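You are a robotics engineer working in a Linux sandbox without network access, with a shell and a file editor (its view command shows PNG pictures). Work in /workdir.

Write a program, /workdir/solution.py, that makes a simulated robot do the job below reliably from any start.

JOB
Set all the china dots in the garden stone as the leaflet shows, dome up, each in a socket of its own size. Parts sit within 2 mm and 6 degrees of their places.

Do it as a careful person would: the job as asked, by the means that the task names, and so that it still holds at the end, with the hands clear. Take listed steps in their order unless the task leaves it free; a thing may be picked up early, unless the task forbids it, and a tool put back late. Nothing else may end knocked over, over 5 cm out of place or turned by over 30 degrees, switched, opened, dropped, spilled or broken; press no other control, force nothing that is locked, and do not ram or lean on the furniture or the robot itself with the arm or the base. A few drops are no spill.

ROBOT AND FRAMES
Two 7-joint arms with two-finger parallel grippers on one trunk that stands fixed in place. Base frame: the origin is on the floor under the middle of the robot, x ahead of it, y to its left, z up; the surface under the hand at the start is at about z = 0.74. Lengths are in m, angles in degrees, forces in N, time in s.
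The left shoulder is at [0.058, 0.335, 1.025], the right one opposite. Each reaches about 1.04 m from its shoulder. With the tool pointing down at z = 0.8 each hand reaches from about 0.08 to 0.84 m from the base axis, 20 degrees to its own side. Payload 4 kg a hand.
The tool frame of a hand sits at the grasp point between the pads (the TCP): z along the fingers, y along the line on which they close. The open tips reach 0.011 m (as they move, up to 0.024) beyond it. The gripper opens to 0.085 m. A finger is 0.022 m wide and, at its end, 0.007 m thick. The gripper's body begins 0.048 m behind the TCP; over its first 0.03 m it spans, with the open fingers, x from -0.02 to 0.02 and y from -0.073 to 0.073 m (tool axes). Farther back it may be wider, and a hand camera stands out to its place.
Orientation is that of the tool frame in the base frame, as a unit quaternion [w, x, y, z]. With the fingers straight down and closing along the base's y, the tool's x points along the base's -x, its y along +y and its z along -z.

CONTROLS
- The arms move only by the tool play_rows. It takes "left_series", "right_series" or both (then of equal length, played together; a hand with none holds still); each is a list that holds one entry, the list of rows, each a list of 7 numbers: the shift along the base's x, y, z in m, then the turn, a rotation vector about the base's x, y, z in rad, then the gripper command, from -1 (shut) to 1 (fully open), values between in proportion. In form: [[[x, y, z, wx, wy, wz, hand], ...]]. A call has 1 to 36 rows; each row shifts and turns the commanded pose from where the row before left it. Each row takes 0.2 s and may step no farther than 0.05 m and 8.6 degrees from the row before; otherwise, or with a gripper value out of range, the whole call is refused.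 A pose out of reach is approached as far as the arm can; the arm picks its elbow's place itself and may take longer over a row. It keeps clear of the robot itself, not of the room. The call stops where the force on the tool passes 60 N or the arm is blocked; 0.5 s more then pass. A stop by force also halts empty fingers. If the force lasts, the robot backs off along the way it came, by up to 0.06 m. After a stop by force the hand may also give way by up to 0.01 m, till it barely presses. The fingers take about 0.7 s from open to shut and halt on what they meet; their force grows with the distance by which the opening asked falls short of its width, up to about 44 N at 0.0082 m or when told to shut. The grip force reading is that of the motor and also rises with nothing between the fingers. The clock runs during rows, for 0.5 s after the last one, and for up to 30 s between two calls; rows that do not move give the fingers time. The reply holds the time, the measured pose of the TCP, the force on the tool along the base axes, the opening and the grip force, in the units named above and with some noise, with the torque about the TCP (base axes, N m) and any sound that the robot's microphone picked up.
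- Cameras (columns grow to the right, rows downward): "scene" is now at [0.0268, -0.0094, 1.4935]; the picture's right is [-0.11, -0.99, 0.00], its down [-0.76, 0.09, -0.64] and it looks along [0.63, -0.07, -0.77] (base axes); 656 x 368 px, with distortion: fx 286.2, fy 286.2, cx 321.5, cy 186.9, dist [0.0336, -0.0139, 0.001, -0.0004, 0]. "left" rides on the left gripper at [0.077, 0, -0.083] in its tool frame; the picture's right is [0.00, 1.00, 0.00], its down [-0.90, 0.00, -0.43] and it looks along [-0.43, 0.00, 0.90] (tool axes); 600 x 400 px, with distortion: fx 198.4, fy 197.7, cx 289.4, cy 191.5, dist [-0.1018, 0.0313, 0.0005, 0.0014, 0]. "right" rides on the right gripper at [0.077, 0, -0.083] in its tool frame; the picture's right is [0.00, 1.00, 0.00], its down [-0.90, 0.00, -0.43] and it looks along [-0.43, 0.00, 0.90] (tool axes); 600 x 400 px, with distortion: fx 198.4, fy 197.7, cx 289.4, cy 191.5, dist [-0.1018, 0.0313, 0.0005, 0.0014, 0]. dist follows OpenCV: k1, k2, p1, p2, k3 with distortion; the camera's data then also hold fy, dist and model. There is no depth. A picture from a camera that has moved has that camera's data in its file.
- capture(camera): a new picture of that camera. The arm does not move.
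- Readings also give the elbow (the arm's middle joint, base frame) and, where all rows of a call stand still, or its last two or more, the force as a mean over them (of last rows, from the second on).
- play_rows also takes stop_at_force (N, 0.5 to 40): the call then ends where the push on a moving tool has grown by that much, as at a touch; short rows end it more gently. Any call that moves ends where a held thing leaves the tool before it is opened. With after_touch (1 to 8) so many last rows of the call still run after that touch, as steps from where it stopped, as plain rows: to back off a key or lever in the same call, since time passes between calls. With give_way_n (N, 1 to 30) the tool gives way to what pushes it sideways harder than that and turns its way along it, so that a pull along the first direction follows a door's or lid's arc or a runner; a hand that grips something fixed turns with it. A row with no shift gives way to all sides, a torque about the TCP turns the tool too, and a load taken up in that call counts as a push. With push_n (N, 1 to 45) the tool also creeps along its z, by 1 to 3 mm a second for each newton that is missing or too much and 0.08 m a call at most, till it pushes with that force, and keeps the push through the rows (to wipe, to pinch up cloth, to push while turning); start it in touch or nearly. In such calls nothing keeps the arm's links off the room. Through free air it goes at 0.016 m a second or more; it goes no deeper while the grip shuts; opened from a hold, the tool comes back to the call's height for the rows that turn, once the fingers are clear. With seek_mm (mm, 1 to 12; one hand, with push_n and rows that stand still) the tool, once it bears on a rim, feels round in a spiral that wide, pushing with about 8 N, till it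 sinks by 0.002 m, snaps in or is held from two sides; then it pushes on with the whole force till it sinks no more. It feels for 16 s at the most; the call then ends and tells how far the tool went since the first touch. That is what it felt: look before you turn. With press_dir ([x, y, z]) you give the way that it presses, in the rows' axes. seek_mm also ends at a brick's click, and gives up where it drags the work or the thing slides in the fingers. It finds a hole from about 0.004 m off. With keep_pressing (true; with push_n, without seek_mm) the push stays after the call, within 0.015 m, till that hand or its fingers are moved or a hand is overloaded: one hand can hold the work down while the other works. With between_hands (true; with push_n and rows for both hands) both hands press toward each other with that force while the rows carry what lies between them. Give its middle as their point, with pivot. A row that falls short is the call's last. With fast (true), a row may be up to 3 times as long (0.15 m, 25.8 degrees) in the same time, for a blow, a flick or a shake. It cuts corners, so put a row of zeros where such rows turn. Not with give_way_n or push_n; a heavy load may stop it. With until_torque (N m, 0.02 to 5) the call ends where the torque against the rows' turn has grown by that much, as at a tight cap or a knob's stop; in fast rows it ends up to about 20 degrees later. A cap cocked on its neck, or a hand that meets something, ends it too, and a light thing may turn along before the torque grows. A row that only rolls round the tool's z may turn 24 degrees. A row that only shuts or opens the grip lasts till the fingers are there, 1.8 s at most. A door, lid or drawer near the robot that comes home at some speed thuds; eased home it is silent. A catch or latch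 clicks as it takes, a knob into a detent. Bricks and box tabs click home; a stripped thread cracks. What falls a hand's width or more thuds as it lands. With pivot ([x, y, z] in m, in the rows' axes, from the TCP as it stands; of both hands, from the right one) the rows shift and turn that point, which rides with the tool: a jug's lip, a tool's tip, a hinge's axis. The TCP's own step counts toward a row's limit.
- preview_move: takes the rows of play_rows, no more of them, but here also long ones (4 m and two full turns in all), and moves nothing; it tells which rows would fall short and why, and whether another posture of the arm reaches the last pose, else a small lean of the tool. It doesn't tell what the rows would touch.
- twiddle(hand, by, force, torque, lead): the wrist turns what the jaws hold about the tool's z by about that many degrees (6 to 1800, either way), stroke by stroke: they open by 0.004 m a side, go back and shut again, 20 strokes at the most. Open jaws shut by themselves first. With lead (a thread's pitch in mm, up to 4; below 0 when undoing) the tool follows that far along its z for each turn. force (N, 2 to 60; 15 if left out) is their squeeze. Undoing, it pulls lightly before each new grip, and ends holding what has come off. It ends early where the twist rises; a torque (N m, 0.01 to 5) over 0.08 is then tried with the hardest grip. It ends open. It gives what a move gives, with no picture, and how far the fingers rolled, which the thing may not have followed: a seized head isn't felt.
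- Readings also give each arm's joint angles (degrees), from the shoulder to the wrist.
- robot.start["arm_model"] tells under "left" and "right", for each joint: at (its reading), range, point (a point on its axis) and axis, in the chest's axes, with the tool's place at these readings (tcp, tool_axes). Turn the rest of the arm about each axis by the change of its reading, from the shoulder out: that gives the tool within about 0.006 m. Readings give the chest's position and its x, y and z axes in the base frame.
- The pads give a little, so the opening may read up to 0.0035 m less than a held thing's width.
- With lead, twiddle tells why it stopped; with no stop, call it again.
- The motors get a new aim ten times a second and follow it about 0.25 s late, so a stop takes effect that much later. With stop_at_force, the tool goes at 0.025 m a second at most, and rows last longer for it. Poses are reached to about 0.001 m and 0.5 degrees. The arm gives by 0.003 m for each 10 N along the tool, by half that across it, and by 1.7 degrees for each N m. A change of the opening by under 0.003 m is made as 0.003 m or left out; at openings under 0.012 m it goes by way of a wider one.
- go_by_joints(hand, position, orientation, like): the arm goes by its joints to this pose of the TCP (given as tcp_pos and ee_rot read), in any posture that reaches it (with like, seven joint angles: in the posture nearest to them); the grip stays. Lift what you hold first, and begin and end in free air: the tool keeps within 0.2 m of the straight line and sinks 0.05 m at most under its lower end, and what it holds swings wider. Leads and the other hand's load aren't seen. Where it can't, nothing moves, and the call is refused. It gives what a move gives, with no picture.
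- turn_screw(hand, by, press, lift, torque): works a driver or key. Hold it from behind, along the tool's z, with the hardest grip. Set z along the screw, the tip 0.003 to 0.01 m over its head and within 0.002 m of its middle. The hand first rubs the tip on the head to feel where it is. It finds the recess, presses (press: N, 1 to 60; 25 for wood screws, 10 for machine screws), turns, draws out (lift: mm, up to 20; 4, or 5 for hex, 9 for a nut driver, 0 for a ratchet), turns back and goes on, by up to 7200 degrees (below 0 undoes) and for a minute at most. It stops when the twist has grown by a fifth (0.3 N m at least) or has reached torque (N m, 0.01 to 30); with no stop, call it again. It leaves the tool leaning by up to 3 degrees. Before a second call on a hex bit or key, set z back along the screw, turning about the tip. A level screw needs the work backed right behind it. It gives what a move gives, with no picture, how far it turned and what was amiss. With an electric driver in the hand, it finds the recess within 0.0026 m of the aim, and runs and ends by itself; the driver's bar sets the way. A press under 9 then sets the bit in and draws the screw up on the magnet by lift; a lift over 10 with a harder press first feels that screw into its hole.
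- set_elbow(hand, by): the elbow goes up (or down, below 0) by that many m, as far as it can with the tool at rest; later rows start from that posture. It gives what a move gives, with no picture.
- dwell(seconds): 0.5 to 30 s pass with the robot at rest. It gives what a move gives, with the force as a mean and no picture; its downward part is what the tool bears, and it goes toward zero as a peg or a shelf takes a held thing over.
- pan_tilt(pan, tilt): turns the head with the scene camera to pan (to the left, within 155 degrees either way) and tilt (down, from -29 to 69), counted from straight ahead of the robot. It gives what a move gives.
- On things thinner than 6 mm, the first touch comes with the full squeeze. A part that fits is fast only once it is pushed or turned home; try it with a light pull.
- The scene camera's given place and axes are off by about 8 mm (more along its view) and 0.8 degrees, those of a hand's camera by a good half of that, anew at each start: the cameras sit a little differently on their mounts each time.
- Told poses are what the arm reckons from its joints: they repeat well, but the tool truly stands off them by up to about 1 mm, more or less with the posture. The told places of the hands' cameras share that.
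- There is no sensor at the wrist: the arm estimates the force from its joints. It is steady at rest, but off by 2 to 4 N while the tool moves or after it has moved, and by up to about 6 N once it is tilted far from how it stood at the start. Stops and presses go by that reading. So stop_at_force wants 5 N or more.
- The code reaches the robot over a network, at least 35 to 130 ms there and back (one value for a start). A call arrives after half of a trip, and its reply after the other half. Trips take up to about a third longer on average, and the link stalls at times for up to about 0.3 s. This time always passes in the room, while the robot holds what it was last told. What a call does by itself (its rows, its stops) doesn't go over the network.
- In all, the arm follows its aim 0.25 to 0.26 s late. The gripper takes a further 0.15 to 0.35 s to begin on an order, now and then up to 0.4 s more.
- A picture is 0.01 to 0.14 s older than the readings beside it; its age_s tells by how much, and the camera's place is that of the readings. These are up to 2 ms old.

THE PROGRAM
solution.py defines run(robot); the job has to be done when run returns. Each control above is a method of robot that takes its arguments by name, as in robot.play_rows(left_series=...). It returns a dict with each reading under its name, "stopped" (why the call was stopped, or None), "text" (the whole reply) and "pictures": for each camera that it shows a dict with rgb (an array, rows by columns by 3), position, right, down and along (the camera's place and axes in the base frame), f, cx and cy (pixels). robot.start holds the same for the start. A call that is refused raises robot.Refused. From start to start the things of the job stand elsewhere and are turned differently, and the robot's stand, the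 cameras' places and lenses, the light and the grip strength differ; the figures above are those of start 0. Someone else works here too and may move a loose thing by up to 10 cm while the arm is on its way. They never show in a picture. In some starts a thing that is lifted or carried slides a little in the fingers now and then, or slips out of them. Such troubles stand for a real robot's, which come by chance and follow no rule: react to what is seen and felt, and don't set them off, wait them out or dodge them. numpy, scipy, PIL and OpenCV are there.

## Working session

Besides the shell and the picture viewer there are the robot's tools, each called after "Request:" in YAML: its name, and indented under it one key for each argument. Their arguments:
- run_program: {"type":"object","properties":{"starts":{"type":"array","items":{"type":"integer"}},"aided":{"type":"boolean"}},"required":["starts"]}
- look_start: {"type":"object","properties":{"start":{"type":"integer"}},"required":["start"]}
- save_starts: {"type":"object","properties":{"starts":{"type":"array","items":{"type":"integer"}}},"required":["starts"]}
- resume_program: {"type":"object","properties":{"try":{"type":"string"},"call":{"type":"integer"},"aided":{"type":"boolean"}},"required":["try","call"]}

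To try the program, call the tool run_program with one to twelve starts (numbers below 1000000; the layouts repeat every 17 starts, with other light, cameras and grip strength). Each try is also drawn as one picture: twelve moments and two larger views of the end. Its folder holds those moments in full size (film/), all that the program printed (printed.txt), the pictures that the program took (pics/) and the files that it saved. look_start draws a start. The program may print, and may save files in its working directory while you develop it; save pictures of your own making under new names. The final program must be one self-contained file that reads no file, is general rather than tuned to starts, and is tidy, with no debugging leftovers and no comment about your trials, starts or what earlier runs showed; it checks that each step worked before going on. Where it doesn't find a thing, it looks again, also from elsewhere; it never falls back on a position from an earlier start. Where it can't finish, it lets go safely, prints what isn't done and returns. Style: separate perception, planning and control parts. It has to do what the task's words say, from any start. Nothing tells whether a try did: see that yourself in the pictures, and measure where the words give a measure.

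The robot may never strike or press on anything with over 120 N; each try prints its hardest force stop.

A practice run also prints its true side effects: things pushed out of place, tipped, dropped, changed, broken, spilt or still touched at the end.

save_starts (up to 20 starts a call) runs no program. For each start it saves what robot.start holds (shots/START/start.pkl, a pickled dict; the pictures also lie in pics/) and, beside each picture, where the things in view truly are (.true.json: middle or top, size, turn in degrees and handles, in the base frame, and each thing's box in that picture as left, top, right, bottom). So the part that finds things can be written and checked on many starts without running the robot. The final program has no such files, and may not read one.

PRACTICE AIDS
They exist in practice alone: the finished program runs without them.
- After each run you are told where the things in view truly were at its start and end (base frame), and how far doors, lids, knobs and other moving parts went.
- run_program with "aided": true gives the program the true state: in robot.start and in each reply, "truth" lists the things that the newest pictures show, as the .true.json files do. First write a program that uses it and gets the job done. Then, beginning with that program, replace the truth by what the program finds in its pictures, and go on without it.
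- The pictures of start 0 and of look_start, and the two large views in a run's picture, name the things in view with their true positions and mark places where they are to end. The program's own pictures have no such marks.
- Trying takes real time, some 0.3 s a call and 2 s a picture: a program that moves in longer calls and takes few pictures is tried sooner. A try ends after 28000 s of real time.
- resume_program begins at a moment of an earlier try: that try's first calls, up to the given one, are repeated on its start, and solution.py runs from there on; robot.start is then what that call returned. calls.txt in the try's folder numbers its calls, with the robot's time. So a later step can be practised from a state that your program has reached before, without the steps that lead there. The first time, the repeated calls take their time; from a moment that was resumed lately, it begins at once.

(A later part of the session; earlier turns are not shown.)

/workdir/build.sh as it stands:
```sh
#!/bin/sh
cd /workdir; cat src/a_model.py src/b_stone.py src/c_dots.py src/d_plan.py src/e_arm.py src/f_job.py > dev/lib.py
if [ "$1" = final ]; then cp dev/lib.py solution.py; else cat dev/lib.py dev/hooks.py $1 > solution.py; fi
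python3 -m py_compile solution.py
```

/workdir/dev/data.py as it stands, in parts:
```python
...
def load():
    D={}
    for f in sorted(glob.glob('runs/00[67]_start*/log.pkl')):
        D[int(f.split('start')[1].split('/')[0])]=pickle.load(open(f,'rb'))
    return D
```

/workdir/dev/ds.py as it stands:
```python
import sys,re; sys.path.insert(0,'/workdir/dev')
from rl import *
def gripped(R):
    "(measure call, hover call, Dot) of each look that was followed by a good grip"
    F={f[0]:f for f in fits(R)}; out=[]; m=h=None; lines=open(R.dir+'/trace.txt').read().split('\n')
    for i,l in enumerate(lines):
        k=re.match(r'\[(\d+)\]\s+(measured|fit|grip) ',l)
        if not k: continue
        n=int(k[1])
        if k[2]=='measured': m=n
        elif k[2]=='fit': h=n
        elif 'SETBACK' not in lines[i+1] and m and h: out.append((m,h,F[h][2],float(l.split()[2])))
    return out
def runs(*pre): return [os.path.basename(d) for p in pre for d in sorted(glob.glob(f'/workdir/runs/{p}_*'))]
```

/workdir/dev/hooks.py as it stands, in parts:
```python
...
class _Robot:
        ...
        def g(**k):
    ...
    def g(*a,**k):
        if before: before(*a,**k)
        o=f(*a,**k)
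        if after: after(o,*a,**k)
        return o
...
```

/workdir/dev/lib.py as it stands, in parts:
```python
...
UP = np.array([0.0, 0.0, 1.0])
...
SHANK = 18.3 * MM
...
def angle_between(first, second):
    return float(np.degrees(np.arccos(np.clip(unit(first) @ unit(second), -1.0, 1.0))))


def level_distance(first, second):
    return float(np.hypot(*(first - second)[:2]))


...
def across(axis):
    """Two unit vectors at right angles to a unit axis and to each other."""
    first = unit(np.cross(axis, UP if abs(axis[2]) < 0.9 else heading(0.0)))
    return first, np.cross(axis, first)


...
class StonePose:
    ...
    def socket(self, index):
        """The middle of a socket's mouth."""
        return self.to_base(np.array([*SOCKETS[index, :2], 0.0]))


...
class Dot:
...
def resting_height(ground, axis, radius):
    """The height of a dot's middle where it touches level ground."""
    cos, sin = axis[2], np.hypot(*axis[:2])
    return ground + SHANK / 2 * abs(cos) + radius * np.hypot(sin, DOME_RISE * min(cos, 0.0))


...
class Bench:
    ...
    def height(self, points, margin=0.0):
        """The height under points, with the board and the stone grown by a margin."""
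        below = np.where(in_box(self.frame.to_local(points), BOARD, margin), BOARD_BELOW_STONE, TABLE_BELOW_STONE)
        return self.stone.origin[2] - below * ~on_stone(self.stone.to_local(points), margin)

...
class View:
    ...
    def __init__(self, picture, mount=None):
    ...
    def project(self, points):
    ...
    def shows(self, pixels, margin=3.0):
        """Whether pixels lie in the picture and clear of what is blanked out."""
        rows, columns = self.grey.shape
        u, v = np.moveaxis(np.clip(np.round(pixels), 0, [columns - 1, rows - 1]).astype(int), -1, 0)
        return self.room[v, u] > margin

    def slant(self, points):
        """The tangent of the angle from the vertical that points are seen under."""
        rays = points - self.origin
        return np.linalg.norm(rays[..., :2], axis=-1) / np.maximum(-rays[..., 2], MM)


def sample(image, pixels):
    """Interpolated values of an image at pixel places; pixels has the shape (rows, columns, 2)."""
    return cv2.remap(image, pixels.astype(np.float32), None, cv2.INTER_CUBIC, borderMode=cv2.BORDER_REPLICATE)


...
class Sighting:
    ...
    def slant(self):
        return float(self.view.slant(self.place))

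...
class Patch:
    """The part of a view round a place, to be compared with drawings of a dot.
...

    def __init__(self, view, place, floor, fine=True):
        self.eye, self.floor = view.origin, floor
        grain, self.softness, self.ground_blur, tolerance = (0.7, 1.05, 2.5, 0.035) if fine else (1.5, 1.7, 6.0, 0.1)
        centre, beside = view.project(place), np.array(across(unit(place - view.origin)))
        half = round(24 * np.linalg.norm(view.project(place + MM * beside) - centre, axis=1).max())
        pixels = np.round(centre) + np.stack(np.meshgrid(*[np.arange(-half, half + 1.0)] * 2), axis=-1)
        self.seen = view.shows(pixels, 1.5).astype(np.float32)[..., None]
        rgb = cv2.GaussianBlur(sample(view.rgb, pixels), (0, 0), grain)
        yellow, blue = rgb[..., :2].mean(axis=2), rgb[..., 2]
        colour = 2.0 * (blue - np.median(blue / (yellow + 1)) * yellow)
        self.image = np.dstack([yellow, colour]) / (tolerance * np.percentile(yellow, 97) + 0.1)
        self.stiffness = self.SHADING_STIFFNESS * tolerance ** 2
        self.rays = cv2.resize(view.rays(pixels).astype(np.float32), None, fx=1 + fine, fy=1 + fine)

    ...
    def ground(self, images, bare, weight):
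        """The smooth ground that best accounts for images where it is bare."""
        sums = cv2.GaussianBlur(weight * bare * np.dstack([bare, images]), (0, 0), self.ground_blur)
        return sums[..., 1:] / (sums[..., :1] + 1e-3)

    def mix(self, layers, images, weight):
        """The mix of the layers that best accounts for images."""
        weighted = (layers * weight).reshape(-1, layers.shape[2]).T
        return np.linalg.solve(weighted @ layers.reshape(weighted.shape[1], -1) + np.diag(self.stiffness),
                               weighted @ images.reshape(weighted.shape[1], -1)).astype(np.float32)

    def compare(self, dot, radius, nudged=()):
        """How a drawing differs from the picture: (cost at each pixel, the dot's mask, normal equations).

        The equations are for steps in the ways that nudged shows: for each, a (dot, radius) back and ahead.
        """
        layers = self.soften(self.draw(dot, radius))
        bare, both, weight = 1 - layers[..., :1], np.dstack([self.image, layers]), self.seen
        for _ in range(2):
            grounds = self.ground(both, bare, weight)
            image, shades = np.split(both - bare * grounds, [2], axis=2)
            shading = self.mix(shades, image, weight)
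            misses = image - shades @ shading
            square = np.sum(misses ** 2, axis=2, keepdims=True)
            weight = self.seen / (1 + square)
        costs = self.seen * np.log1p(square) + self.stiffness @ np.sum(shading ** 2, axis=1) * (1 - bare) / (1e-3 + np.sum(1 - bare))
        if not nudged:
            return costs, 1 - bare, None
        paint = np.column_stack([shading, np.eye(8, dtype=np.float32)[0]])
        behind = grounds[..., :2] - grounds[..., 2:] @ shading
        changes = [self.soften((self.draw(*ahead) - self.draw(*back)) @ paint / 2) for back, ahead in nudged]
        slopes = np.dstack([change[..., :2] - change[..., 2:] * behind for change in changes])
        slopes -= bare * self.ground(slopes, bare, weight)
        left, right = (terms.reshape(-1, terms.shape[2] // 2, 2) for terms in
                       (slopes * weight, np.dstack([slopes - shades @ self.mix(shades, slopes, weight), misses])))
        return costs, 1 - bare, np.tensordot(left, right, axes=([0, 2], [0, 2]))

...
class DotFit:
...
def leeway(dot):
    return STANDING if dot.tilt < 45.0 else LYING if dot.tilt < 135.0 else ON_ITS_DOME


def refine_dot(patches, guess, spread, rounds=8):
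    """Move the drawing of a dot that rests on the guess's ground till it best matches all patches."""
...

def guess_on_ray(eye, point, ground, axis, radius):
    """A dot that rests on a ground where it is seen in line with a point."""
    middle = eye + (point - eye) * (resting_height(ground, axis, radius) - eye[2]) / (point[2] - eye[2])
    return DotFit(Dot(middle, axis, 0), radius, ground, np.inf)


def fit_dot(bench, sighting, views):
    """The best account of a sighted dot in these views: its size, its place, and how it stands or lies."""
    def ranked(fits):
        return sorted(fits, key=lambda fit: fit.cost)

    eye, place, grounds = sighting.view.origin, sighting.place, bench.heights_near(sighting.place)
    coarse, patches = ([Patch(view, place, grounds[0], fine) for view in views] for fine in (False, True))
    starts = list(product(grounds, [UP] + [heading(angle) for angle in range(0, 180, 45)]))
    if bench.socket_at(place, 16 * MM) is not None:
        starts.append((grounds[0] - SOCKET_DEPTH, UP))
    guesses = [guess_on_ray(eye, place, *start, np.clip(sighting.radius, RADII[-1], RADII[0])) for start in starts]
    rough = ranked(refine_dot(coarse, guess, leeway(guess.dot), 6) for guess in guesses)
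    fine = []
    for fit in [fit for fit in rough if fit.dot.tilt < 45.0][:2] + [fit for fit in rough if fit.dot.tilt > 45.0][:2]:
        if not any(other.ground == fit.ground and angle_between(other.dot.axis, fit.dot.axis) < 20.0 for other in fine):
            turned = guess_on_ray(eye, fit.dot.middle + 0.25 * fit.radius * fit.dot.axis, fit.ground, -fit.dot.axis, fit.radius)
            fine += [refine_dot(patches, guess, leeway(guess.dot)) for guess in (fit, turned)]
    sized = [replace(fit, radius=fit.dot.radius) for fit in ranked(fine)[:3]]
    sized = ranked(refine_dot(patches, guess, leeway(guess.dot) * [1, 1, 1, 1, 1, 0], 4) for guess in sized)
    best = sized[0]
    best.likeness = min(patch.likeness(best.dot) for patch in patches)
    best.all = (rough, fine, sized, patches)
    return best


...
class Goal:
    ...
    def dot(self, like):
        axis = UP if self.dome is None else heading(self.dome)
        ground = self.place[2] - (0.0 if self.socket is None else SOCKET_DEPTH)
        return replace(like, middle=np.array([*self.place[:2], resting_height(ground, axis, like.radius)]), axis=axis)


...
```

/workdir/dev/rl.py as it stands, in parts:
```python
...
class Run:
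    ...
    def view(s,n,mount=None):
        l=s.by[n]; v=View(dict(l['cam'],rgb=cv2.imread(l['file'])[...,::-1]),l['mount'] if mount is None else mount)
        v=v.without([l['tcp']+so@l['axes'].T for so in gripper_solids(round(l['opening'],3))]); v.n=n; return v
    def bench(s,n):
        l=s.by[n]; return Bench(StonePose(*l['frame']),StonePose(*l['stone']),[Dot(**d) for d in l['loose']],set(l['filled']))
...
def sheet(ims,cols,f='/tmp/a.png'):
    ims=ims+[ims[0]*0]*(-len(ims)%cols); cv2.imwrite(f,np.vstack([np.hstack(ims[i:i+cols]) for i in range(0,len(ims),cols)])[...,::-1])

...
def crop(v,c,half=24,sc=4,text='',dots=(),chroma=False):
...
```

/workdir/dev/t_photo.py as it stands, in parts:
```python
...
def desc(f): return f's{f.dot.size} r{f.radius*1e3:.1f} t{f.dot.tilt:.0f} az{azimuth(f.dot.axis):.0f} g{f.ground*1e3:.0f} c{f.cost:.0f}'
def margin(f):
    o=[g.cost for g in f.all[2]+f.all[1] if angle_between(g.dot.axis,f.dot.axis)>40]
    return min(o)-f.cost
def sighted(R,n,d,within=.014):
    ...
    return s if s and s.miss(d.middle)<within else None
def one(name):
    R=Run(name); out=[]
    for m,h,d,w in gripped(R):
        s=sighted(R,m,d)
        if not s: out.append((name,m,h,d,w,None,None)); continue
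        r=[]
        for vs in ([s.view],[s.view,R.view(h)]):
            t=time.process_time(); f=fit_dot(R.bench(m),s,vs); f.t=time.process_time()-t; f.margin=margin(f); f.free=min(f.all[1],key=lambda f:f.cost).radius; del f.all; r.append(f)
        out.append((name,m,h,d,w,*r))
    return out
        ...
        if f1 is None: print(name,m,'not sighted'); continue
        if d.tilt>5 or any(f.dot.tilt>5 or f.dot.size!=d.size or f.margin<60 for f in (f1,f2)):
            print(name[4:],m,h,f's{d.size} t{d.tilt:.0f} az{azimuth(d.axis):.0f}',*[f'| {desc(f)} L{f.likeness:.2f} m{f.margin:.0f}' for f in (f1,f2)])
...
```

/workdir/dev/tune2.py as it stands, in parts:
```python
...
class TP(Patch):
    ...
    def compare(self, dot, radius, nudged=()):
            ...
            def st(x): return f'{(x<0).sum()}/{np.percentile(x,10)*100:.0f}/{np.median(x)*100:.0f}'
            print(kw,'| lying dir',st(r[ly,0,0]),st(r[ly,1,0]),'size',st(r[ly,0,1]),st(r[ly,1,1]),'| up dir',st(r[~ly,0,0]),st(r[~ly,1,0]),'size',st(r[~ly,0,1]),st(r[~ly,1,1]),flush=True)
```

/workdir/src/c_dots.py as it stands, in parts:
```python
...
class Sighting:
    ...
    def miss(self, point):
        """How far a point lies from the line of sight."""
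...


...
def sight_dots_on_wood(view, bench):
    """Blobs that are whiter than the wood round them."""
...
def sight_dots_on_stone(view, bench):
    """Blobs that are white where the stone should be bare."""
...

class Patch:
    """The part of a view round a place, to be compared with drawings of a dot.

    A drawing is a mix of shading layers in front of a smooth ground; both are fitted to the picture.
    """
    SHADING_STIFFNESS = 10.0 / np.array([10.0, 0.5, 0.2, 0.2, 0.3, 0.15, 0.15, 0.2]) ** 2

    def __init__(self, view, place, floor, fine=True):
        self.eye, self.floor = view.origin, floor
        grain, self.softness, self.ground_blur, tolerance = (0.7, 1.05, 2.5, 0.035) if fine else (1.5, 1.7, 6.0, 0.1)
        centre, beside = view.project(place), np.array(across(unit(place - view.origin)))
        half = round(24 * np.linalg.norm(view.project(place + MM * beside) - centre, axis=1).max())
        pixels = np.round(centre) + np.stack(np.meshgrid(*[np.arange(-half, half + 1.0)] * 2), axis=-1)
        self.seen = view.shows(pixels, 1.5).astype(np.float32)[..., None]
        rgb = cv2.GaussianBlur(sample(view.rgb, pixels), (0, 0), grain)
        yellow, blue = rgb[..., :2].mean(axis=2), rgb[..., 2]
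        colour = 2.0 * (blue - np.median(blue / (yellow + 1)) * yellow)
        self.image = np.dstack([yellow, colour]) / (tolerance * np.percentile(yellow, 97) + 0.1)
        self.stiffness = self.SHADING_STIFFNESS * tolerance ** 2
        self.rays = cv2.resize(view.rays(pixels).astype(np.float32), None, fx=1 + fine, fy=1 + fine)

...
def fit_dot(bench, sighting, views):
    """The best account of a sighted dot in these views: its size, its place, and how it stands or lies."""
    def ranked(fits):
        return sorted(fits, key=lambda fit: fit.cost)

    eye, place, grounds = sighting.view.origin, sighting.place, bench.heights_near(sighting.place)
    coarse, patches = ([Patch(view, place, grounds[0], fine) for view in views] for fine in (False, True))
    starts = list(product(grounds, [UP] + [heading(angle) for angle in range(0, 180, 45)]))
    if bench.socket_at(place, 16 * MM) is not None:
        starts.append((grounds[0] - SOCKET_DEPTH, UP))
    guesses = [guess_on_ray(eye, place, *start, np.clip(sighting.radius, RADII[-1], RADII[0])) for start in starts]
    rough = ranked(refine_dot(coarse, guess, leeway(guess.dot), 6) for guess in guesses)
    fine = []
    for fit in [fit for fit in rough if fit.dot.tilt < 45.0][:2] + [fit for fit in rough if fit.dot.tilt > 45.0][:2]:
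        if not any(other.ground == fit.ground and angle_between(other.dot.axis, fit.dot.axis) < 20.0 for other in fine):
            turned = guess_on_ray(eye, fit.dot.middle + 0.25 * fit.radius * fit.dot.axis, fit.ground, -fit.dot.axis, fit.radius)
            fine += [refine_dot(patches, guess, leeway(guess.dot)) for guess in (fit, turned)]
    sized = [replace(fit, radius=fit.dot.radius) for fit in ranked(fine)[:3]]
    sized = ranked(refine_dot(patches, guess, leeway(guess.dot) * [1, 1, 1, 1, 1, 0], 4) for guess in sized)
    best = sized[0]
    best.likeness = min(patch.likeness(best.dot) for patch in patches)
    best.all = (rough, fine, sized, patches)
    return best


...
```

```bash
cd /workdir && export MALLOC_TRIM_THRESHOLD_=1000000000 MALLOC_MMAP_THRESHOLD_=1000000000 && time OMP_NUM_THREADS=1 python3 dev/tune2.py "[dict(dict(log=1,bg=2,stiff=3,tol=.12),**k) for k in [{},dict(dark=.3),dict(chroma=3),dict(chroma=1.3),dict(bg=1.5),dict(bg=1.5,bgc=3),dict(stiff=10),dict(cs=5),dict(cs=.2),dict(tol=.25),dict(grain=.4,soft=.85,bg=1.7),dict(soft=1.2)]]"
```

```text
{'log': 1, 'bg': 2, 'stiff': 3, 'tol': 0.12} | lying dir 0/10/33 0/12/49 size 0/22/48 0/43/66 | up dir 4/1/18 1/12/37 size 0/64/88 0/74/102
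{'log': 1, 'bg': 2, 'stiff': 3, 'tol': 0.12, 'dark': 0.3} | lying dir 1/10/37 0/14/58 size 1/24/52 0/51/73 | up dir 4/0/18 1/11/41 size 0/69/92 0/83/107
{'log': 1, 'bg': 2, 'stiff': 3, 'tol': 0.12, 'chroma': 3} | lying dir 0/11/31 0/13/42 size 0/24/48 0/45/71 | up dir 3/4/13 1/13/35 size 0/67/79 0/74/88
{'log': 1, 'bg': 2, 'stiff': 3, 'tol': 0.12, 'chroma': 1.3} | lying dir 1/9/31 1/11/42 size 1/19/41 0/34/61 | up dir 5/-10/17 1/14/38 size 0/50/102 0/66/114
{'log': 1, 'bg': 1.5, 'stiff': 3, 'tol': 0.12} | lying dir 0/21/64 2/13/75 size 1/31/64 2/35/112 | up dir 6/-7/29 2/32/82 size 1/72/162 2/99/256
{'log': 1, 'bg': 1.5, 'stiff': 3, 'tol': 0.12, 'bgc': 3} | lying dir 0/8/22 0/10/30 size 0/17/35 0/31/50 | up dir 3/2/10 0/7/24 size 0/50/62 0/49/62
{'log': 1, 'bg': 2, 'stiff': 10, 'tol': 0.12} | lying dir 0/14/41 1/14/71 size 0/15/47 1/35/99 | up dir 9/-8/17 2/12/49 size 0/64/145 0/92/199
{'log': 1, 'bg': 2, 'stiff': 3, 'tol': 0.12, 'cs': 5} | lying dir 0/12/38 0/14/58 size 1/20/48 0/47/78 | up dir 8/-9/18 2/9/42 size 0/63/134 0/82/153
{'log': 1, 'bg': 2, 'stiff': 3, 'tol': 0.12, 'cs': 0.2} | lying dir 0/9/28 0/11/38 size 1/19/39 0/38/61 | up dir 4/-1/17 0/13/37 size 0/52/70 0/62/80
{'log': 1, 'bg': 2, 'stiff': 3, 'tol': 0.25} | lying dir 0/14/36 1/14/63 size 0/12/42 1/35/90 | up dir 7/-6/12 2/13/44 size 0/58/140 0/75/177
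{'log': 1, 'bg': 1.7, 'stiff': 3, 'tol': 0.12, 'grain': 0.4, 'soft': 0.85} | lying dir 1/17/54 0/24/92 size 1/37/63 0/70/100 | up dir 3/2/24 1/22/62 size 0/81/139 0/107/184
{'log': 1, 'bg': 2, 'stiff': 3, 'tol': 0.12, 'soft': 1.2} | lying dir 0/8/33 0/11/49 size 1/19/43 0/40/63 | up dir 5/-1/13 1/10/34 size 0/63/91 0/71/101
real	5m13.933s
user	9m49.470s
sys	0m0.655s
```

```bash
cd /workdir && export MALLOC_TRIM_THRESHOLD_=1000000000 MALLOC_MMAP_THRESHOLD_=1000000000 && sed -i "s/,flush=True)/,[(SETS[k][0][9:],SETS[k][1][0],SETS[k][5][:3],int(j)) for k,j in zip(*np.nonzero(r.min(axis=2)<0))],flush=True)/" dev/tune2.py && time OMP_NUM_THREADS=1 python3 dev/tune2.py "[dict(dict(log=1,bg=2,stiff=3,tol=.12,chroma=3,grain=.5,soft=.92),**k) for k in [{},dict(spread=[10,2,.2,.2,.3,.15,.15,.2]),dict(spread=[10,2,.2,.2,1,.15,.15,.2]),dict(spread=[10,2,.1,.1,.3,.1,.1,.1]),dict(spread=[10,2,.2,.2,.3,.15,.15,.2],chroma=5),dict(spread=[10,2,.2,.2,.3,.15,.15,.2],bg=2.7),dict(spread=[10,2,.2,.2,.3,.15,.15,.2],dark=.4)]]" | cut -d'|' -f2-
```

```text
 lying dir 0/13/32 0/13/44 size 0/27/53 0/48/73 | up dir 3/4/17 0/15/38 size 0/71/84 0/78/94 [('37', 193, 'inv', 0), ('41', 88, 'inv', 0), ('47', 86, 'inv', 0)]
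 lying dir 0/12/30 0/13/42 size 1/18/33 0/33/72 | up dir 3/1/15 0/13/37 size 0/8/73 0/36/88 [('18', 419, 'lyi', 0), ('25', 416, 'sta', 0), ('37', 193, 'inv', 0), ('41', 88, 'inv', 0)]
 lying dir 0/13/29 0/16/41 size 1/15/29 0/31/68 | up dir 3/2/16 1/13/36 size 0/9/70 0/22/75 [('18', 419, 'lyi', 0), ('37', 193, 'inv', 0), ('37', 193, 'inv', 1), ('41', 88, 'inv', 0), ('47', 86, 'inv', 0)]
 lying dir 0/13/36 0/16/52 size 0/25/37 0/45/82 | up dir 3/3/14 1/12/40 size 0/9/73 0/37/93 [('17', 604, 'sta', 1), ('25', 416, 'sta', 0), ('37', 193, 'inv', 0), ('41', 88, 'inv', 0)]
 lying dir 0/13/26 0/11/40 size 1/16/32 0/30/74 | up dir 3/2/15 1/11/35 size 3/3/71 0/28/87 [('17', 494, 'sta', 0), ('17', 604, 'sta', 1), ('17', 644, 'sta', 0), ('18', 419, 'lyi', 0), ('21', 699, 'sta', 0), ('25', 416, 'sta', 0), ('37', 193, 'inv', 0)]
 lying dir 0/7/17 0/8/23 size 1/9/18 0/16/45 | up dir 3/2/11 0/8/24 size 2/2/43 0/16/56 [('18', 419, 'lyi', 0), ('21', 699, 'sta', 0), ('25', 416, 'sta', 0), ('37', 193, 'inv', 0), ('41', 88, 'inv', 0)]
 lying dir 0/12/31 0/14/47 size 1/18/34 0/36/75 | up dir 4/-1/14 1/12/38 size 0/9/73 0/37/89 [('18', 419, 'lyi', 0), ('25', 416, 'sta', 0), ('37', 193, 'inv', 0), ('37', 193, 'inv', 1), ('41', 88, 'inv', 0), ('47', 86, 'inv', 0)]
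real	3m3.924s
user	5m40.881s
sys	0m0.566s
```

```bash
cd /workdir && python3 - <<'E'
s=open('src/c_dots.py').read()
s=s.replace("SHADING_STIFFNESS = 10.0 / np.array(","SHADING_STIFFNESS = 6.0 / np.array(")
s=s.replace("(0.7, 1.05, 2.5, 0.035) if fine else (1.5, 1.7, 6.0, 0.1)","(0.5, 0.92, 2.0, 0.12) if fine else COARSE")
s=s.replace("class Patch:","COARSE = (1.5, 1.7, 5.0, 0.25)\nclass Patch:")
a=s.index("        colour = 2.0 * (blue"); b=s.index("        self.stiffness =")
s=s[:a]+'''        image = np.dstack([yellow, 3.0 * np.median(yellow) * blue / (yellow + 8.0)])
        contrast = np.percentile(self.seen[..., 0] * np.linalg.norm(image - np.median(image, axis=(0, 1)), axis=2), 97)
        self.image = image / np.float32(tolerance * contrast + 0.1)
'''+s[b:]
open('src/c_dots.py','w').write(s)
s=open('dev/t_photo.py').read()
s=s.replace("    for m,h,d,w in gripped(R):\n","    for k,(m,h,d,w) in enumerate(gripped(R)):\n        if (name[9:],m) in (('17',47),('28',68),('17',671),('28',113),('28',133)): d.axis=-d.axis\n        if d.tilt<5 and k%3: continue\n")
s=s.replace("if d.tilt>5 or any(f.dot.tilt>5 or f.dot.size!=d.size or f.margin<60 for f in (f1,f2)):","if any(angle_between(f.dot.axis,d.axis)>25 or f.dot.size!=d.size for f in (f1,f2)) or f2.margin<25:")
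open('dev/t_photo.py','w').write(s)
E
./build.sh; cat > env.sh <<'E'
export MALLOC_TRIM_THRESHOLD_=1000000000 MALLOC_MMAP_THRESHOLD_=1000000000 OMP_NUM_THREADS=1
E
. ./env.sh; time python3 dev/t_photo.py 010
```

```text
start17 671 673 s0 t180 az-180 | s0 r12.0 t0 az0 g741 c413 L0.68 m12 | s0 r12.0 t167 az-11 g741 c617 L0.66 m155
start22 330 332 s2 t90 az-89 | s1 r10.3 t90 az-89 g740 c1262 L0.20 m73 | s2 r8.8 t90 az-88 g740 c1722 L0.40 m350
start28 133 135 s0 t180 az-180 | s0 r12.0 t0 az0 g749 c342 L0.74 m14 | s0 r12.0 t167 az168 g749 c571 L0.46 m208
76 t 0.72 L [0.2  0.5  0.59 0.72 0.83] margin [ 1.  5. 26. 87.] dr [-0.1  -0.04  0.1   0.24  1.51] dxy [0.16 0.41 1.6 ]
76 t 1.48 L [0.02 0.1  0.3  0.42 0.61] margin [ 26.  43.  95. 195.] dr [-0.29 -0.07  0.1   0.24  0.33] dxy [0.1  0.44 1.8 ]
real	1m38.484s
user	2m57.167s
sys	0m0.335s
```

```bash
cd /workdir && sed -i 's/best.likeness = min(patch.likeness(best.dot) for patch in patches)/best.likeness = min(patch.likeness(best.dot) for patch in coarse)/' src/c_dots.py && ./build.sh && cat > dev/t_survey.py <<'E'
import sys; sys.path.insert(0,'/workdir/dev')
from t_photo import *
def one(name):
    R=Run(name); G=[g[2] for g in gripped(R)]; out=[]
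    for l in [l for l in R.L if l['tag'].startswith('survey') or l['tag'].startswith('look/survey')][:8]:
        v=R.view(l['n']); b=R.bench(l['n'])
        for s in sight_dots_on_wood(v,b)+sight_dots_on_stone(v,b):
            t=time.process_time(); f=fit_dot(b,s,[v]); t=time.process_time()-t; del f.all
            d=min(G,key=lambda d:s.miss(d.middle)); d=d if s.miss(d.middle)<.009 else None
            out.append((name,l['n'],s.place,s.doubt,bool(v.shows(v.project(s.place),15.)),f,d,t))
    return out
if __name__=='__main__':
    with Pool(2) as p: A=sum(p.map(one,runs('010')),[])
    pickle.dump(A,open('/tmp/S.pkl','wb'))
    real=[a for a in A if a[6]]; print(len(A),len(real),np.mean([a[7] for a in A]))
    for lo,hi in ((0,.3),(.3,.4),(.4,.5),(.5,9)):
      for whole in (True,False):
        r=[a for a in real if lo<=a[3]<hi and a[4]==whole]
        if r: print(lo,whole,len(r),'size wrong',sum(a[5].dot.size!=a[6].size for a in r),'tilt wrong',sum(abs(a[5].dot.tilt-a[6].tilt)>45 for a in r),'inv',sum(a[5].dot.tilt>135 for a in r),'L',np.percentile([a[5].likeness for a in r],[0,5,50]).round(2),'dxy',np.percentile([level_distance(a[5].dot.middle,a[6].middle)*1e3 for a in r],[50,90,100]).round(1))
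    ims=[]; RR={}
    for a in sorted([a for a in A if not a[6]],key=lambda a:a[5].likeness)+[a for a in real if a[5].likeness<.45]:
        R=RR.setdefault(a[0],None) or Run(a[0]); RR[a[0]]=R; ims.append(crop(R.view(a[1]),a[5].dot.middle,18,3,f'{a[0][9:]}/{a[1]} {a[5].likeness:.2f}'+'*'*bool(a[6]),[a[5].dot]))
    sheet(ims[:96],12)
E
. ./env.sh; time python3 dev/t_survey.py
```

```text
314 307 0.3664096862611464
0 True 79 size wrong 2 tilt wrong 21 inv 21 L [0.6  0.67 0.86] dxy [0.5 1.1 3. ]
0.3 True 114 size wrong 18 tilt wrong 60 inv 58 L [0.38 0.6  0.82] dxy [ 1.2 11.1 12.9]
0.3 False 7 size wrong 0 tilt wrong 6 inv 6 L [0.68 0.68 0.71] dxy [1.2 2.1 2.2]
0.4 True 63 size wrong 20 tilt wrong 46 inv 41 L [0.54 0.58 0.73] dxy [ 6.1 14.8 20.7]
0.4 False 5 size wrong 2 tilt wrong 3 inv 2 L [0.63 0.64 0.69] dxy [ 3.2 13.1 13.8]
0.5 True 38 size wrong 14 tilt wrong 24 inv 19 L [0.39 0.55 0.73] dxy [ 2.3 16.2 17. ]
0.5 False 1 size wrong 1 tilt wrong 1 inv 0 L [0.71 0.71 0.71] dxy [14.4 14.4 14.4]
real	1m3.853s
user	2m5.149s
sys	0m0.318s
```

View /tmp/a.png

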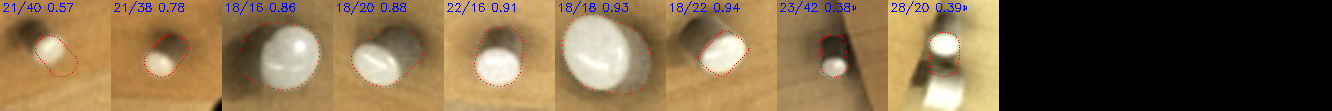

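```bash
cd /workdir && cat > /tmp/l.py <<'E'
import sys; sys.path.insert(0,'/workdir/dev')
from t_photo import *
C=pickle.load(open('dev/cases.pkl','rb')); RR={}; out={}
om=Patch.mix
def mix(s,l,i,w):
    s.sh=om(s,l,i,w); return s.sh
Patch.mix=mix
def stat(v,d,g,key):
    p=Patch(v,d.middle,g); o=refine_dot([p],DotFit(d,d.radius,g,0),leeway(d)*[1,1,1,1,1,0],3); p.stiffness=p.stiffness*.2; p.compare(o.dot,d.radius); sh=p.sh.copy()
    med=np.median(p.image,axis=(0,1)); out.setdefault(key,[]).append(np.r_[sh[1:,0]/sh[0,0],sh[1:,1]/(sh[0,1]-med[1]),sh[0,0]*.12,sh[0,0]/med[0],(sh[0,1]-med[1])*.12])
for name,ns,d,g,kind in C:
    if kind[:3]=='soc': continue
    R=RR.setdefault(name,None) or Run(name); RR[name]=R
    for k,n in enumerate(ns): stat(R.view(n),Dot(**d),g,(kind,'steep' if R.view(n).slant(d['middle'])<.35 else 'oblique'))
for a in pickle.load(open('/tmp/S.pkl','rb'))[::3]:
    if a[6] and a[6].tilt<5 and a[3]>.33:
        R=RR.setdefault(a[0],None) or Run(a[0]); RR[a[0]]=R; stat(R.view(a[1]),a[6],float(R.bench(a[1]).height(a[6].middle)),('survey','far'))
np.set_printoptions(linewidth=200,suppress=True,precision=2)
for k,v in out.items():
    print(k,len(v)); print('  ',np.mean(v,0)); print('  ',np.std(v,0))
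E
. ./env.sh; python3 /tmp/l.py
```

```text
('lying', 'steep') 65
   [-0.24  0.01  0.05 -0.08  0.06  0.03 -0.06 -0.51 -0.04  0.07 -0.09  0.03  0.02 -0.    1.83  1.28  0.92]
   [0.05 0.06 0.05 0.09 0.06 0.07 0.04 0.2  0.11 0.11 0.21 0.09 0.07 0.1  0.23 0.07 0.04]
('lying', 'oblique') 46
   [-0.29  0.08  0.06 -0.08  0.01  0.03  0.01 -0.63  0.01  0.12  0.02 -0.04 -0.04  0.09  1.79  1.28  0.89]
   [0.05 0.08 0.07 0.12 0.09 0.07 0.08 0.19 0.14 0.14 0.13 0.16 0.13 0.12 0.26 0.07 0.09]
('standing', 'steep') 20
   [-0.26  0.03  0.07  0.    0.02  0.03 -0.02 -0.06 -0.01  0.05 -0.43  0.01  0.09 -0.03  1.71  1.25  0.96]
   [0.05 0.04 0.05 0.07 0.02 0.03 0.01 0.15 0.03 0.04 0.18 0.05 0.1  0.02 0.21 0.06 0.05]
('standing', 'oblique') 20
   [-0.27  0.12  0.1  -0.06 -0.06  0.03  0.09 -0.74  0.07  0.28  0.18 -0.09 -0.14  0.26  1.8   1.25  0.99]
   [0.04 0.06 0.07 0.08 0.07 0.08 0.03 0.15 0.14 0.11 0.15 0.12 0.09 0.07 0.18 0.06 0.06]
('inverted', 'steep') 32
   [-0.21  0.01  0.07 -0.05  0.05  0.07 -0.04 -0.72  0.02  0.09  0.14 -0.04 -0.03  0.05  2.11  1.19  0.92]
   [0.05 0.07 0.05 0.14 0.07 0.06 0.03 0.23 0.12 0.09 0.18 0.07 0.06 0.08 0.15 0.04 0.04]
('inverted', 'oblique') 23
   [-0.23  0.07  0.08 -0.04  0.05  0.05  0.01 -0.92  0.01  0.14  0.14 -0.07 -0.05  0.08  2.17  1.2   0.92]
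   [0.05 0.08 0.05 0.11 0.06 0.05 0.05 0.18 0.15 0.16 0.16 0.07 0.08 0.08 0.25 0.04 0.06]
('survey', 'far') 59
   [-0.38  0.08  0.07  0.01 -0.05  0.01  0.11 -0.83  0.05  0.21  0.14 -0.07 -0.08  0.25  1.9   1.28  1.08]
   [0.06 0.05 0.05 0.1  0.05 0.06 0.07 0.14 0.13 0.1  0.13 0.09 0.09 0.06 0.32 0.07 0.18]
```

```bash
cd /workdir && python3 - <<'E'
s=open('src/c_dots.py').read()
a=s.index("    SHADING_STIFFNESS"); b=s.index("    def __init__(self, view, place, floor")
s=s[:a]+'''    # China's sides take on the ground's colour: each layer's usual share of the first one, and its spread.
    SHARES = np.array([0.0, -0.65, 0.0, 0.0, 0.0, 0.0, 0.0, 0.15])
    SPREADS = np.array([10.0, 0.25, 0.2, 0.2, 0.25, 0.15, 0.15, 0.2])
    STIFF = 6.0

'''+s[b:]
a=s.index("        contrast = np.percentile"); b=s.index("        self.rays = cv2.resize")
s=s[:a]+'''        ground = np.median(image, axis=(0, 1))
        noise = tolerance * np.percentile(self.seen[..., 0] * np.linalg.norm(image - ground, axis=2), 97) + 0.1
        self.image = ((image - ground) / noise).astype(np.float32)
        departures = (np.eye(8) - np.outer(self.SHARES, np.eye(8)[0])) * tolerance / self.SPREADS[:, None]
        self.stiffness = self.STIFF * departures.T @ departures
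        self.usual = np.outer(np.eye(8)[1], [-0.17 * ground[0] / noise, 0.0])
'''+s[b:]
s=s.replace("def mix(self, layers, images, weight):","def mix(self, layers, images, weight, pull=0.0):")
s=s.replace("+ np.diag(self.stiffness),","+ self.stiffness,").replace("weighted @ images.reshape(weighted.shape[1], -1)).astype","weighted @ images.reshape(weighted.shape[1], -1) + pull).astype")
s=s.replace("shading = self.mix(shades, image, weight)","shading = self.mix(shades, image, weight, self.stiffness @ self.usual)")
s=s.replace("        costs = self.seen * np.log1p(square) + self.stiffness @ np.sum(shading ** 2, axis=1) * (1 - bare) / (1e-3 + np.sum(1 - bare))",
"""        oddness = np.trace((shading - self.usual).T @ self.stiffness @ (shading - self.usual))
        costs = self.seen * np.log1p(square) + oddness * (1 - bare) / (np.sum(1 - bare) + 1e-3)""")
a=s.index("def guess_on_ray"); b=s.index("def fit_dot")
s=s[:a]+'''def guess_on_ray(eye, point, ground, axis, radius):
    """A dot that rests on a ground so that its bright upper part is seen in line with a point."""
    height, upper = resting_height(ground, axis, radius), 0.4 * SHANK * abs(axis[2])
    middle = eye + (point - eye) * (height + upper - eye[2]) / (point[2] - eye[2]) - upper * UP
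    return DotFit(Dot(middle, axis, 0), radius, ground, np.inf)


'''+s[b:]
s=s.replace("""            turned = guess_on_ray(eye, fit.dot.middle + 0.25 * fit.radius * fit.dot.axis, fit.ground, -fit.dot.axis, fit.radius)
""","""            turned = replace(fit, dot=Dot(fit.dot.middle + 0.25 * fit.radius * fit.dot.axis, -fit.dot.axis, 0))
""")
s=s.replace("for guess in (fit, turned)]","for guess in (fit, turned)\n                     if len(views) > 1 or guess.dot.tilt < 135.0]")
open('src/c_dots.py','w').write(s)
E
./build.sh; cat > dev/t_all.py <<'E'
import sys; sys.path.insert(0,'/workdir/dev')
from t_photo import *
import lib
RR={}
def run_of(n):
    if n not in RR: RR[n]=Run(n)
    return RR[n]
SETS=[]
for name,ns,d,g,kind in pickle.load(open('/workdir/dev/cases.pkl','rb')):
    if name[:3]=='010':
        SETS.append((name,ns,Dot(**d),kind+'2'))
        if kind=='lying': SETS.append((name,ns[:1],Dot(**d),kind+'1'))
    elif kind!='lying': SETS.append((name,[ns[0],ns[3]],Dot(**d),kind[:6]+'2'))
SETS+=[(a[0],[a[1]],a[6],'survey') for a in pickle.load(open('/workdir/dev/S.pkl','rb'))[::3] if a[6]]
def one(k,code):
    exec(code); name,ns,d,kind=SETS[k]; R=run_of(name); b=R.bench(ns[0]); v=R.view(ns[0])
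    if kind[:3]=='soc': b.filled={s for s in b.filled if level_distance(b.stone.socket(s),d.middle)>.008}
    s=min(sight_dots_on_wood(v,b)+sight_dots_on_stone(v,b),key=lambda s:s.miss(d.middle),default=None)
    if s is None or s.miss(d.middle)>.012: return None
    t=time.process_time(); f=fit_dot(b,s,[R.view(n) for n in ns]); t=time.process_time()-t
    try: m=margin(f)
    except ValueError: m=0
    return f.dot.size!=d.size,abs(f.dot.tilt-d.tilt)>45,angle_between(f.dot.axis,d.axis)>45,level_distance(f.dot.middle,d.middle)*1e3,m,f.likeness,t
if __name__=='__main__':
  with Pool(2) as p:
    for code in sys.argv[1:]:
        r=p.starmap(one,[(k,code) for k in range(len(SETS))],4); print('##',code)
        for kind in sorted({s[3] for s in SETS}):
            x=np.array([q for q,s in zip(r,SETS) if s[3]==kind and q],float); n=sum(s[3]==kind for s in SETS)
            print(f'{kind:10s} {len(x)}/{n} size {x[:,0].sum():.0f} tilt {x[:,1].sum():.0f} dir {x[:,2].sum():.0f} dxy',np.percentile(x[:,3],[50,90,100]).round(1),'m',np.percentile(x[:,4],[0,10,50]).round(),'L',np.percentile(x[:,5],[0,10,50]).round(2),'t',x[:,6].mean().round(2),
              [(s[0][9:],s[1][0]) for q,s in zip(r,SETS) if s[3]==kind and (not q or any(q[:3]))][:7],flush=True)
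E
cp /tmp/S.pkl dev/S.pkl; . ./env.sh; time python3 dev/t_all.py pass "Patch.STIFF=15."
```

```text
## pass
invert2    10/10 size 0 tilt 1 dir 1 dxy [0.2 0.4 1.7] m [ 20.  55. 154.] L [0.83 0.84 0.88] t 1.29 [('37', 193)]
inverted2  3/3 size 0 tilt 0 dir 0 dxy [0.1 0.2 0.2] m [185. 194. 228.] L [0.96 0.96 0.99] t 1.13 []
lying1     23/23 size 1 tilt 0 dir 0 dxy [0.3 0.6 1.4] m [13. 30. 99.] L [0.57 0.8  0.98] t 0.4 [('22', 330)]
lying2     23/23 size 0 tilt 0 dir 0 dxy [0.2 0.3 0.4] m [ 31.  77. 213.] L [0.72 0.74 0.82] t 1.07 []
socket2    6/6 size 0 tilt 0 dir 0 dxy [1.2 1.6 1.7] m [17. 29. 71.] L [0.78 0.8  0.86] t 2.29 []
standing2  20/20 size 0 tilt 0 dir 0 dxy [0.1 0.1 0.1] m [ 13.  47. 147.] L [0.73 0.82 0.9 ] t 1.32 []
survey     102/102 size 3 tilt 0 dir 4 dxy [0.7 1.3 3.6] m [ -3.  51. 164.] L [0.48 0.73 0.87] t 0.25 [('17', 40), ('17', 42), ('22', 42), ('28', 20), ('28', 38)]
## Patch.STIFF=15.
invert2    10/10 size 0 tilt 1 dir 1 dxy [0.2 0.5 1.7] m [ 18.  42. 175.] L [0.8  0.8  0.84] t 1.44 [('37', 193)]
inverted2  3/3 size 0 tilt 0 dir 0 dxy [0.1 0.3 0.4] m [189. 201. 247.] L [0.91 0.93 0.98] t 1.09 []
lying1     23/23 size 0 tilt 0 dir 0 dxy [0.3 0.5 0.7] m [ 15.  32. 111.] L [0.69 0.77 0.96] t 0.41 []
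lying2     23/23 size 0 tilt 0 dir 0 dxy [0.2 0.3 0.5] m [ 27.  72. 226.] L [0.61 0.72 0.78] t 1.04 []
socket2    6/6 size 0 tilt 0 dir 0 dxy [1.2 1.6 1.7] m [12. 34. 94.] L [0.73 0.75 0.82] t 2.51 []
standing2  20/20 size 0 tilt 0 dir 0 dxy [0.1 0.2 0.2] m [ -5.  41. 132.] L [0.7  0.77 0.87] t 1.21 []
survey     102/102 size 3 tilt 0 dir 4 dxy [0.7 1.4 3.7] m [  4.  35. 139.] L [0.34 0.63 0.84] t 0.27 [('17', 40), ('17', 42), ('22', 42), ('23', 22), ('28', 20), ('28', 38)]
real	2m16.915s
user	4m30.144s
sys	0m0.267s
```

```bash
cd /workdir && cat > /tmp/l.py <<'E'
import sys; sys.path.insert(0,'/workdir/dev')
from t_all import *
ims=[]
for name,ns,d,kind in SETS:
    if kind in('standing2','invert2') and d.size>=2:
        R=run_of(name); b=R.bench(ns[0]); s=sighted(R,ns[0],d); f=fit_dot(b,s,[R.view(n) for n in ns]); m=margin(f)
        if m<100 or kind=='invert2':
            print(name,ns,kind,[desc(x) for x in f.all[2][:2]])
            for n in ns: ims.append(crop(R.view(n),d.middle,18,5,f'{name[9:]}/{n} {kind[:3]} {m:.0f}'))
sheet(ims,6)
E
. ./env.sh; python3 /tmp/l.py
```

```text
010_start17 [604, 606] standing2 ['s4 r6.5 t0 az0 g748 c309', 's4 r6.5 t175 az144 g748 c325']
010_start18 [472, 474] standing2 ['s4 r6.5 t0 az0 g749 c544', 's4 r6.5 t176 az56 g749 c647']
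010_start23 [422, 424] standing2 ['s4 r6.5 t0 az0 g749 c619', 's4 r6.5 t175 az-8 g749 c709']
010_start25 [416, 418] standing2 ['s4 r6.5 t0 az0 g748 c400', 's4 r6.5 t176 az97 g748 c431']
010_start26 [417, 419] standing2 ['s4 r6.5 t0 az0 g748 c364', 's4 r6.5 t178 az74 g748 c449']
010_start28 [530, 532] standing2 ['s4 r6.5 t0 az0 g749 c349', 's4 r6.5 t178 az96 g749 c400']
012_start37 [193, 199] invert2 ['s2 r8.8 t0 az0 g739 c964', 's2 r8.8 t166 az-57 g739 c984']
012_start37 [295, 301] invert2 ['s4 r6.5 t167 az-51 g740 c653', 's4 r6.5 t0 az0 g740 c834']
```

View /tmp/a.png

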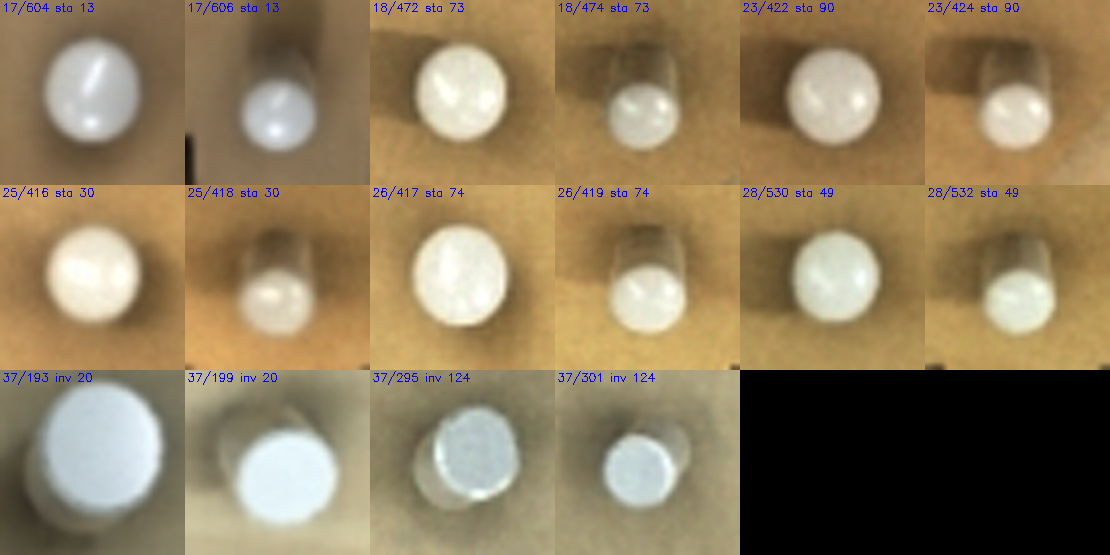

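```bash
cd /workdir && cat > /tmp/l.py <<'E'
import sys; sys.path.insert(0,'/workdir/dev')
from t_all import *
def gleam(v,d):
    up=d.axis*np.sign(d.axis[2]); a,b=across(up); g=np.linspace(-1,1,25); X,Y=np.meshgrid(g,g); rr=np.hypot(X,Y)
    top=d.middle+up*(SHANK/2+(.3*d.radius if d.axis[2]>0 else 0))
    im=np.log(sample(cv2.GaussianBlur(v.rgb[...,:].mean(2),(0,0),.5),v.project(top+d.radius*(X[...,None]*a+Y[...,None]*b))))
    m=rr<.68; A=np.column_stack([np.ones(m.sum()),X[m],Y[m],X[m]**2,Y[m]**2,(X*Y)[m]]); res=im[m]-A@np.linalg.lstsq(A,im[m],rcond=None)[0]
    return res.std()*100,res.max()*100
out={}
for name,ns,d,g,kind in pickle.load(open('dev/cases.pkl','rb')):
    if kind=='inverted':
        R=run_of(name)
        for n in ns: out.setdefault(('inv',R.view(n).slant(d['middle'])<.35),[]).append(gleam(R.view(n),Dot(**d)))
for name in runs('010'):
    R=run_of(name)
    for m,h,d,w in gripped(R):
        if d.tilt<5 and (name[9:],m) not in (('17',671),('28',113),('28',133)):
            for n in (m,h): out.setdefault(('up',n==m),[]).append(gleam(R.view(n),d))
np.set_printoptions(linewidth=200,suppress=True,precision=2)
for k,v in out.items(): print(k,len(v),*np.percentile(v,[0,5,25,50,75,95,100],axis=0).T)
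E
. ./env.sh; python3 /tmp/l.py
```

```text
('inv', np.True_) 32 [0.22 0.26 0.37 0.44 0.64 1.07 1.15] [0.63 0.68 0.97 1.2  1.7  3.33 4.75]
('inv', np.False_) 23 [0.19 0.19 0.26 0.43 0.59 0.88 0.89] [0.47 0.47 0.74 1.23 1.82 2.5  2.59]
('up', True) 142 [0.37 1.1  1.99 2.43 2.83 3.68 4.26] [ 0.91  2.63  6.43  8.48 10.79 15.04 18.34]
('up', False) 142 [0.39 1.24 1.71 2.19 2.6  3.14 3.98] [ 0.74  3.68  5.3   6.77  8.91 12.27 17.5 ]
```

```bash
cd /workdir && python3 - <<'E'
s=open('/tmp/l.py').read()
s=s[:s.index("out={}")]+'''
ims=[];G=[]
for name in runs('010'):
    R=run_of(name)
    for m,h,d,w in gripped(R):
        if d.tilt<5 and (name[9:],m) not in (('17',671),('28',113),('28',133)):
            g=[gleam(R.view(n),d)[0] for n in (m,h)]; G.append(max(g))
            if min(g)<1.25:
                for n,x in zip((m,h),g):
                    v=R.view(n); ims.append(crop(v,d.middle,18,4,f'{name[9:]}/{n} {x:.1f} {sample(v.grey,v.project(d.middle+.011*UP)[None,None])[0,0]:.0f}'))
print(np.sort(G)[:10].round(2)); sheet(ims,8)
'''
open('/tmp/l.py','w').write(s)
E
. ./env.sh; python3 /tmp/l.py
```

```text
[0.67 1.38 1.39 1.48 1.54 1.55 1.57 1.58 1.63 1.67]
```

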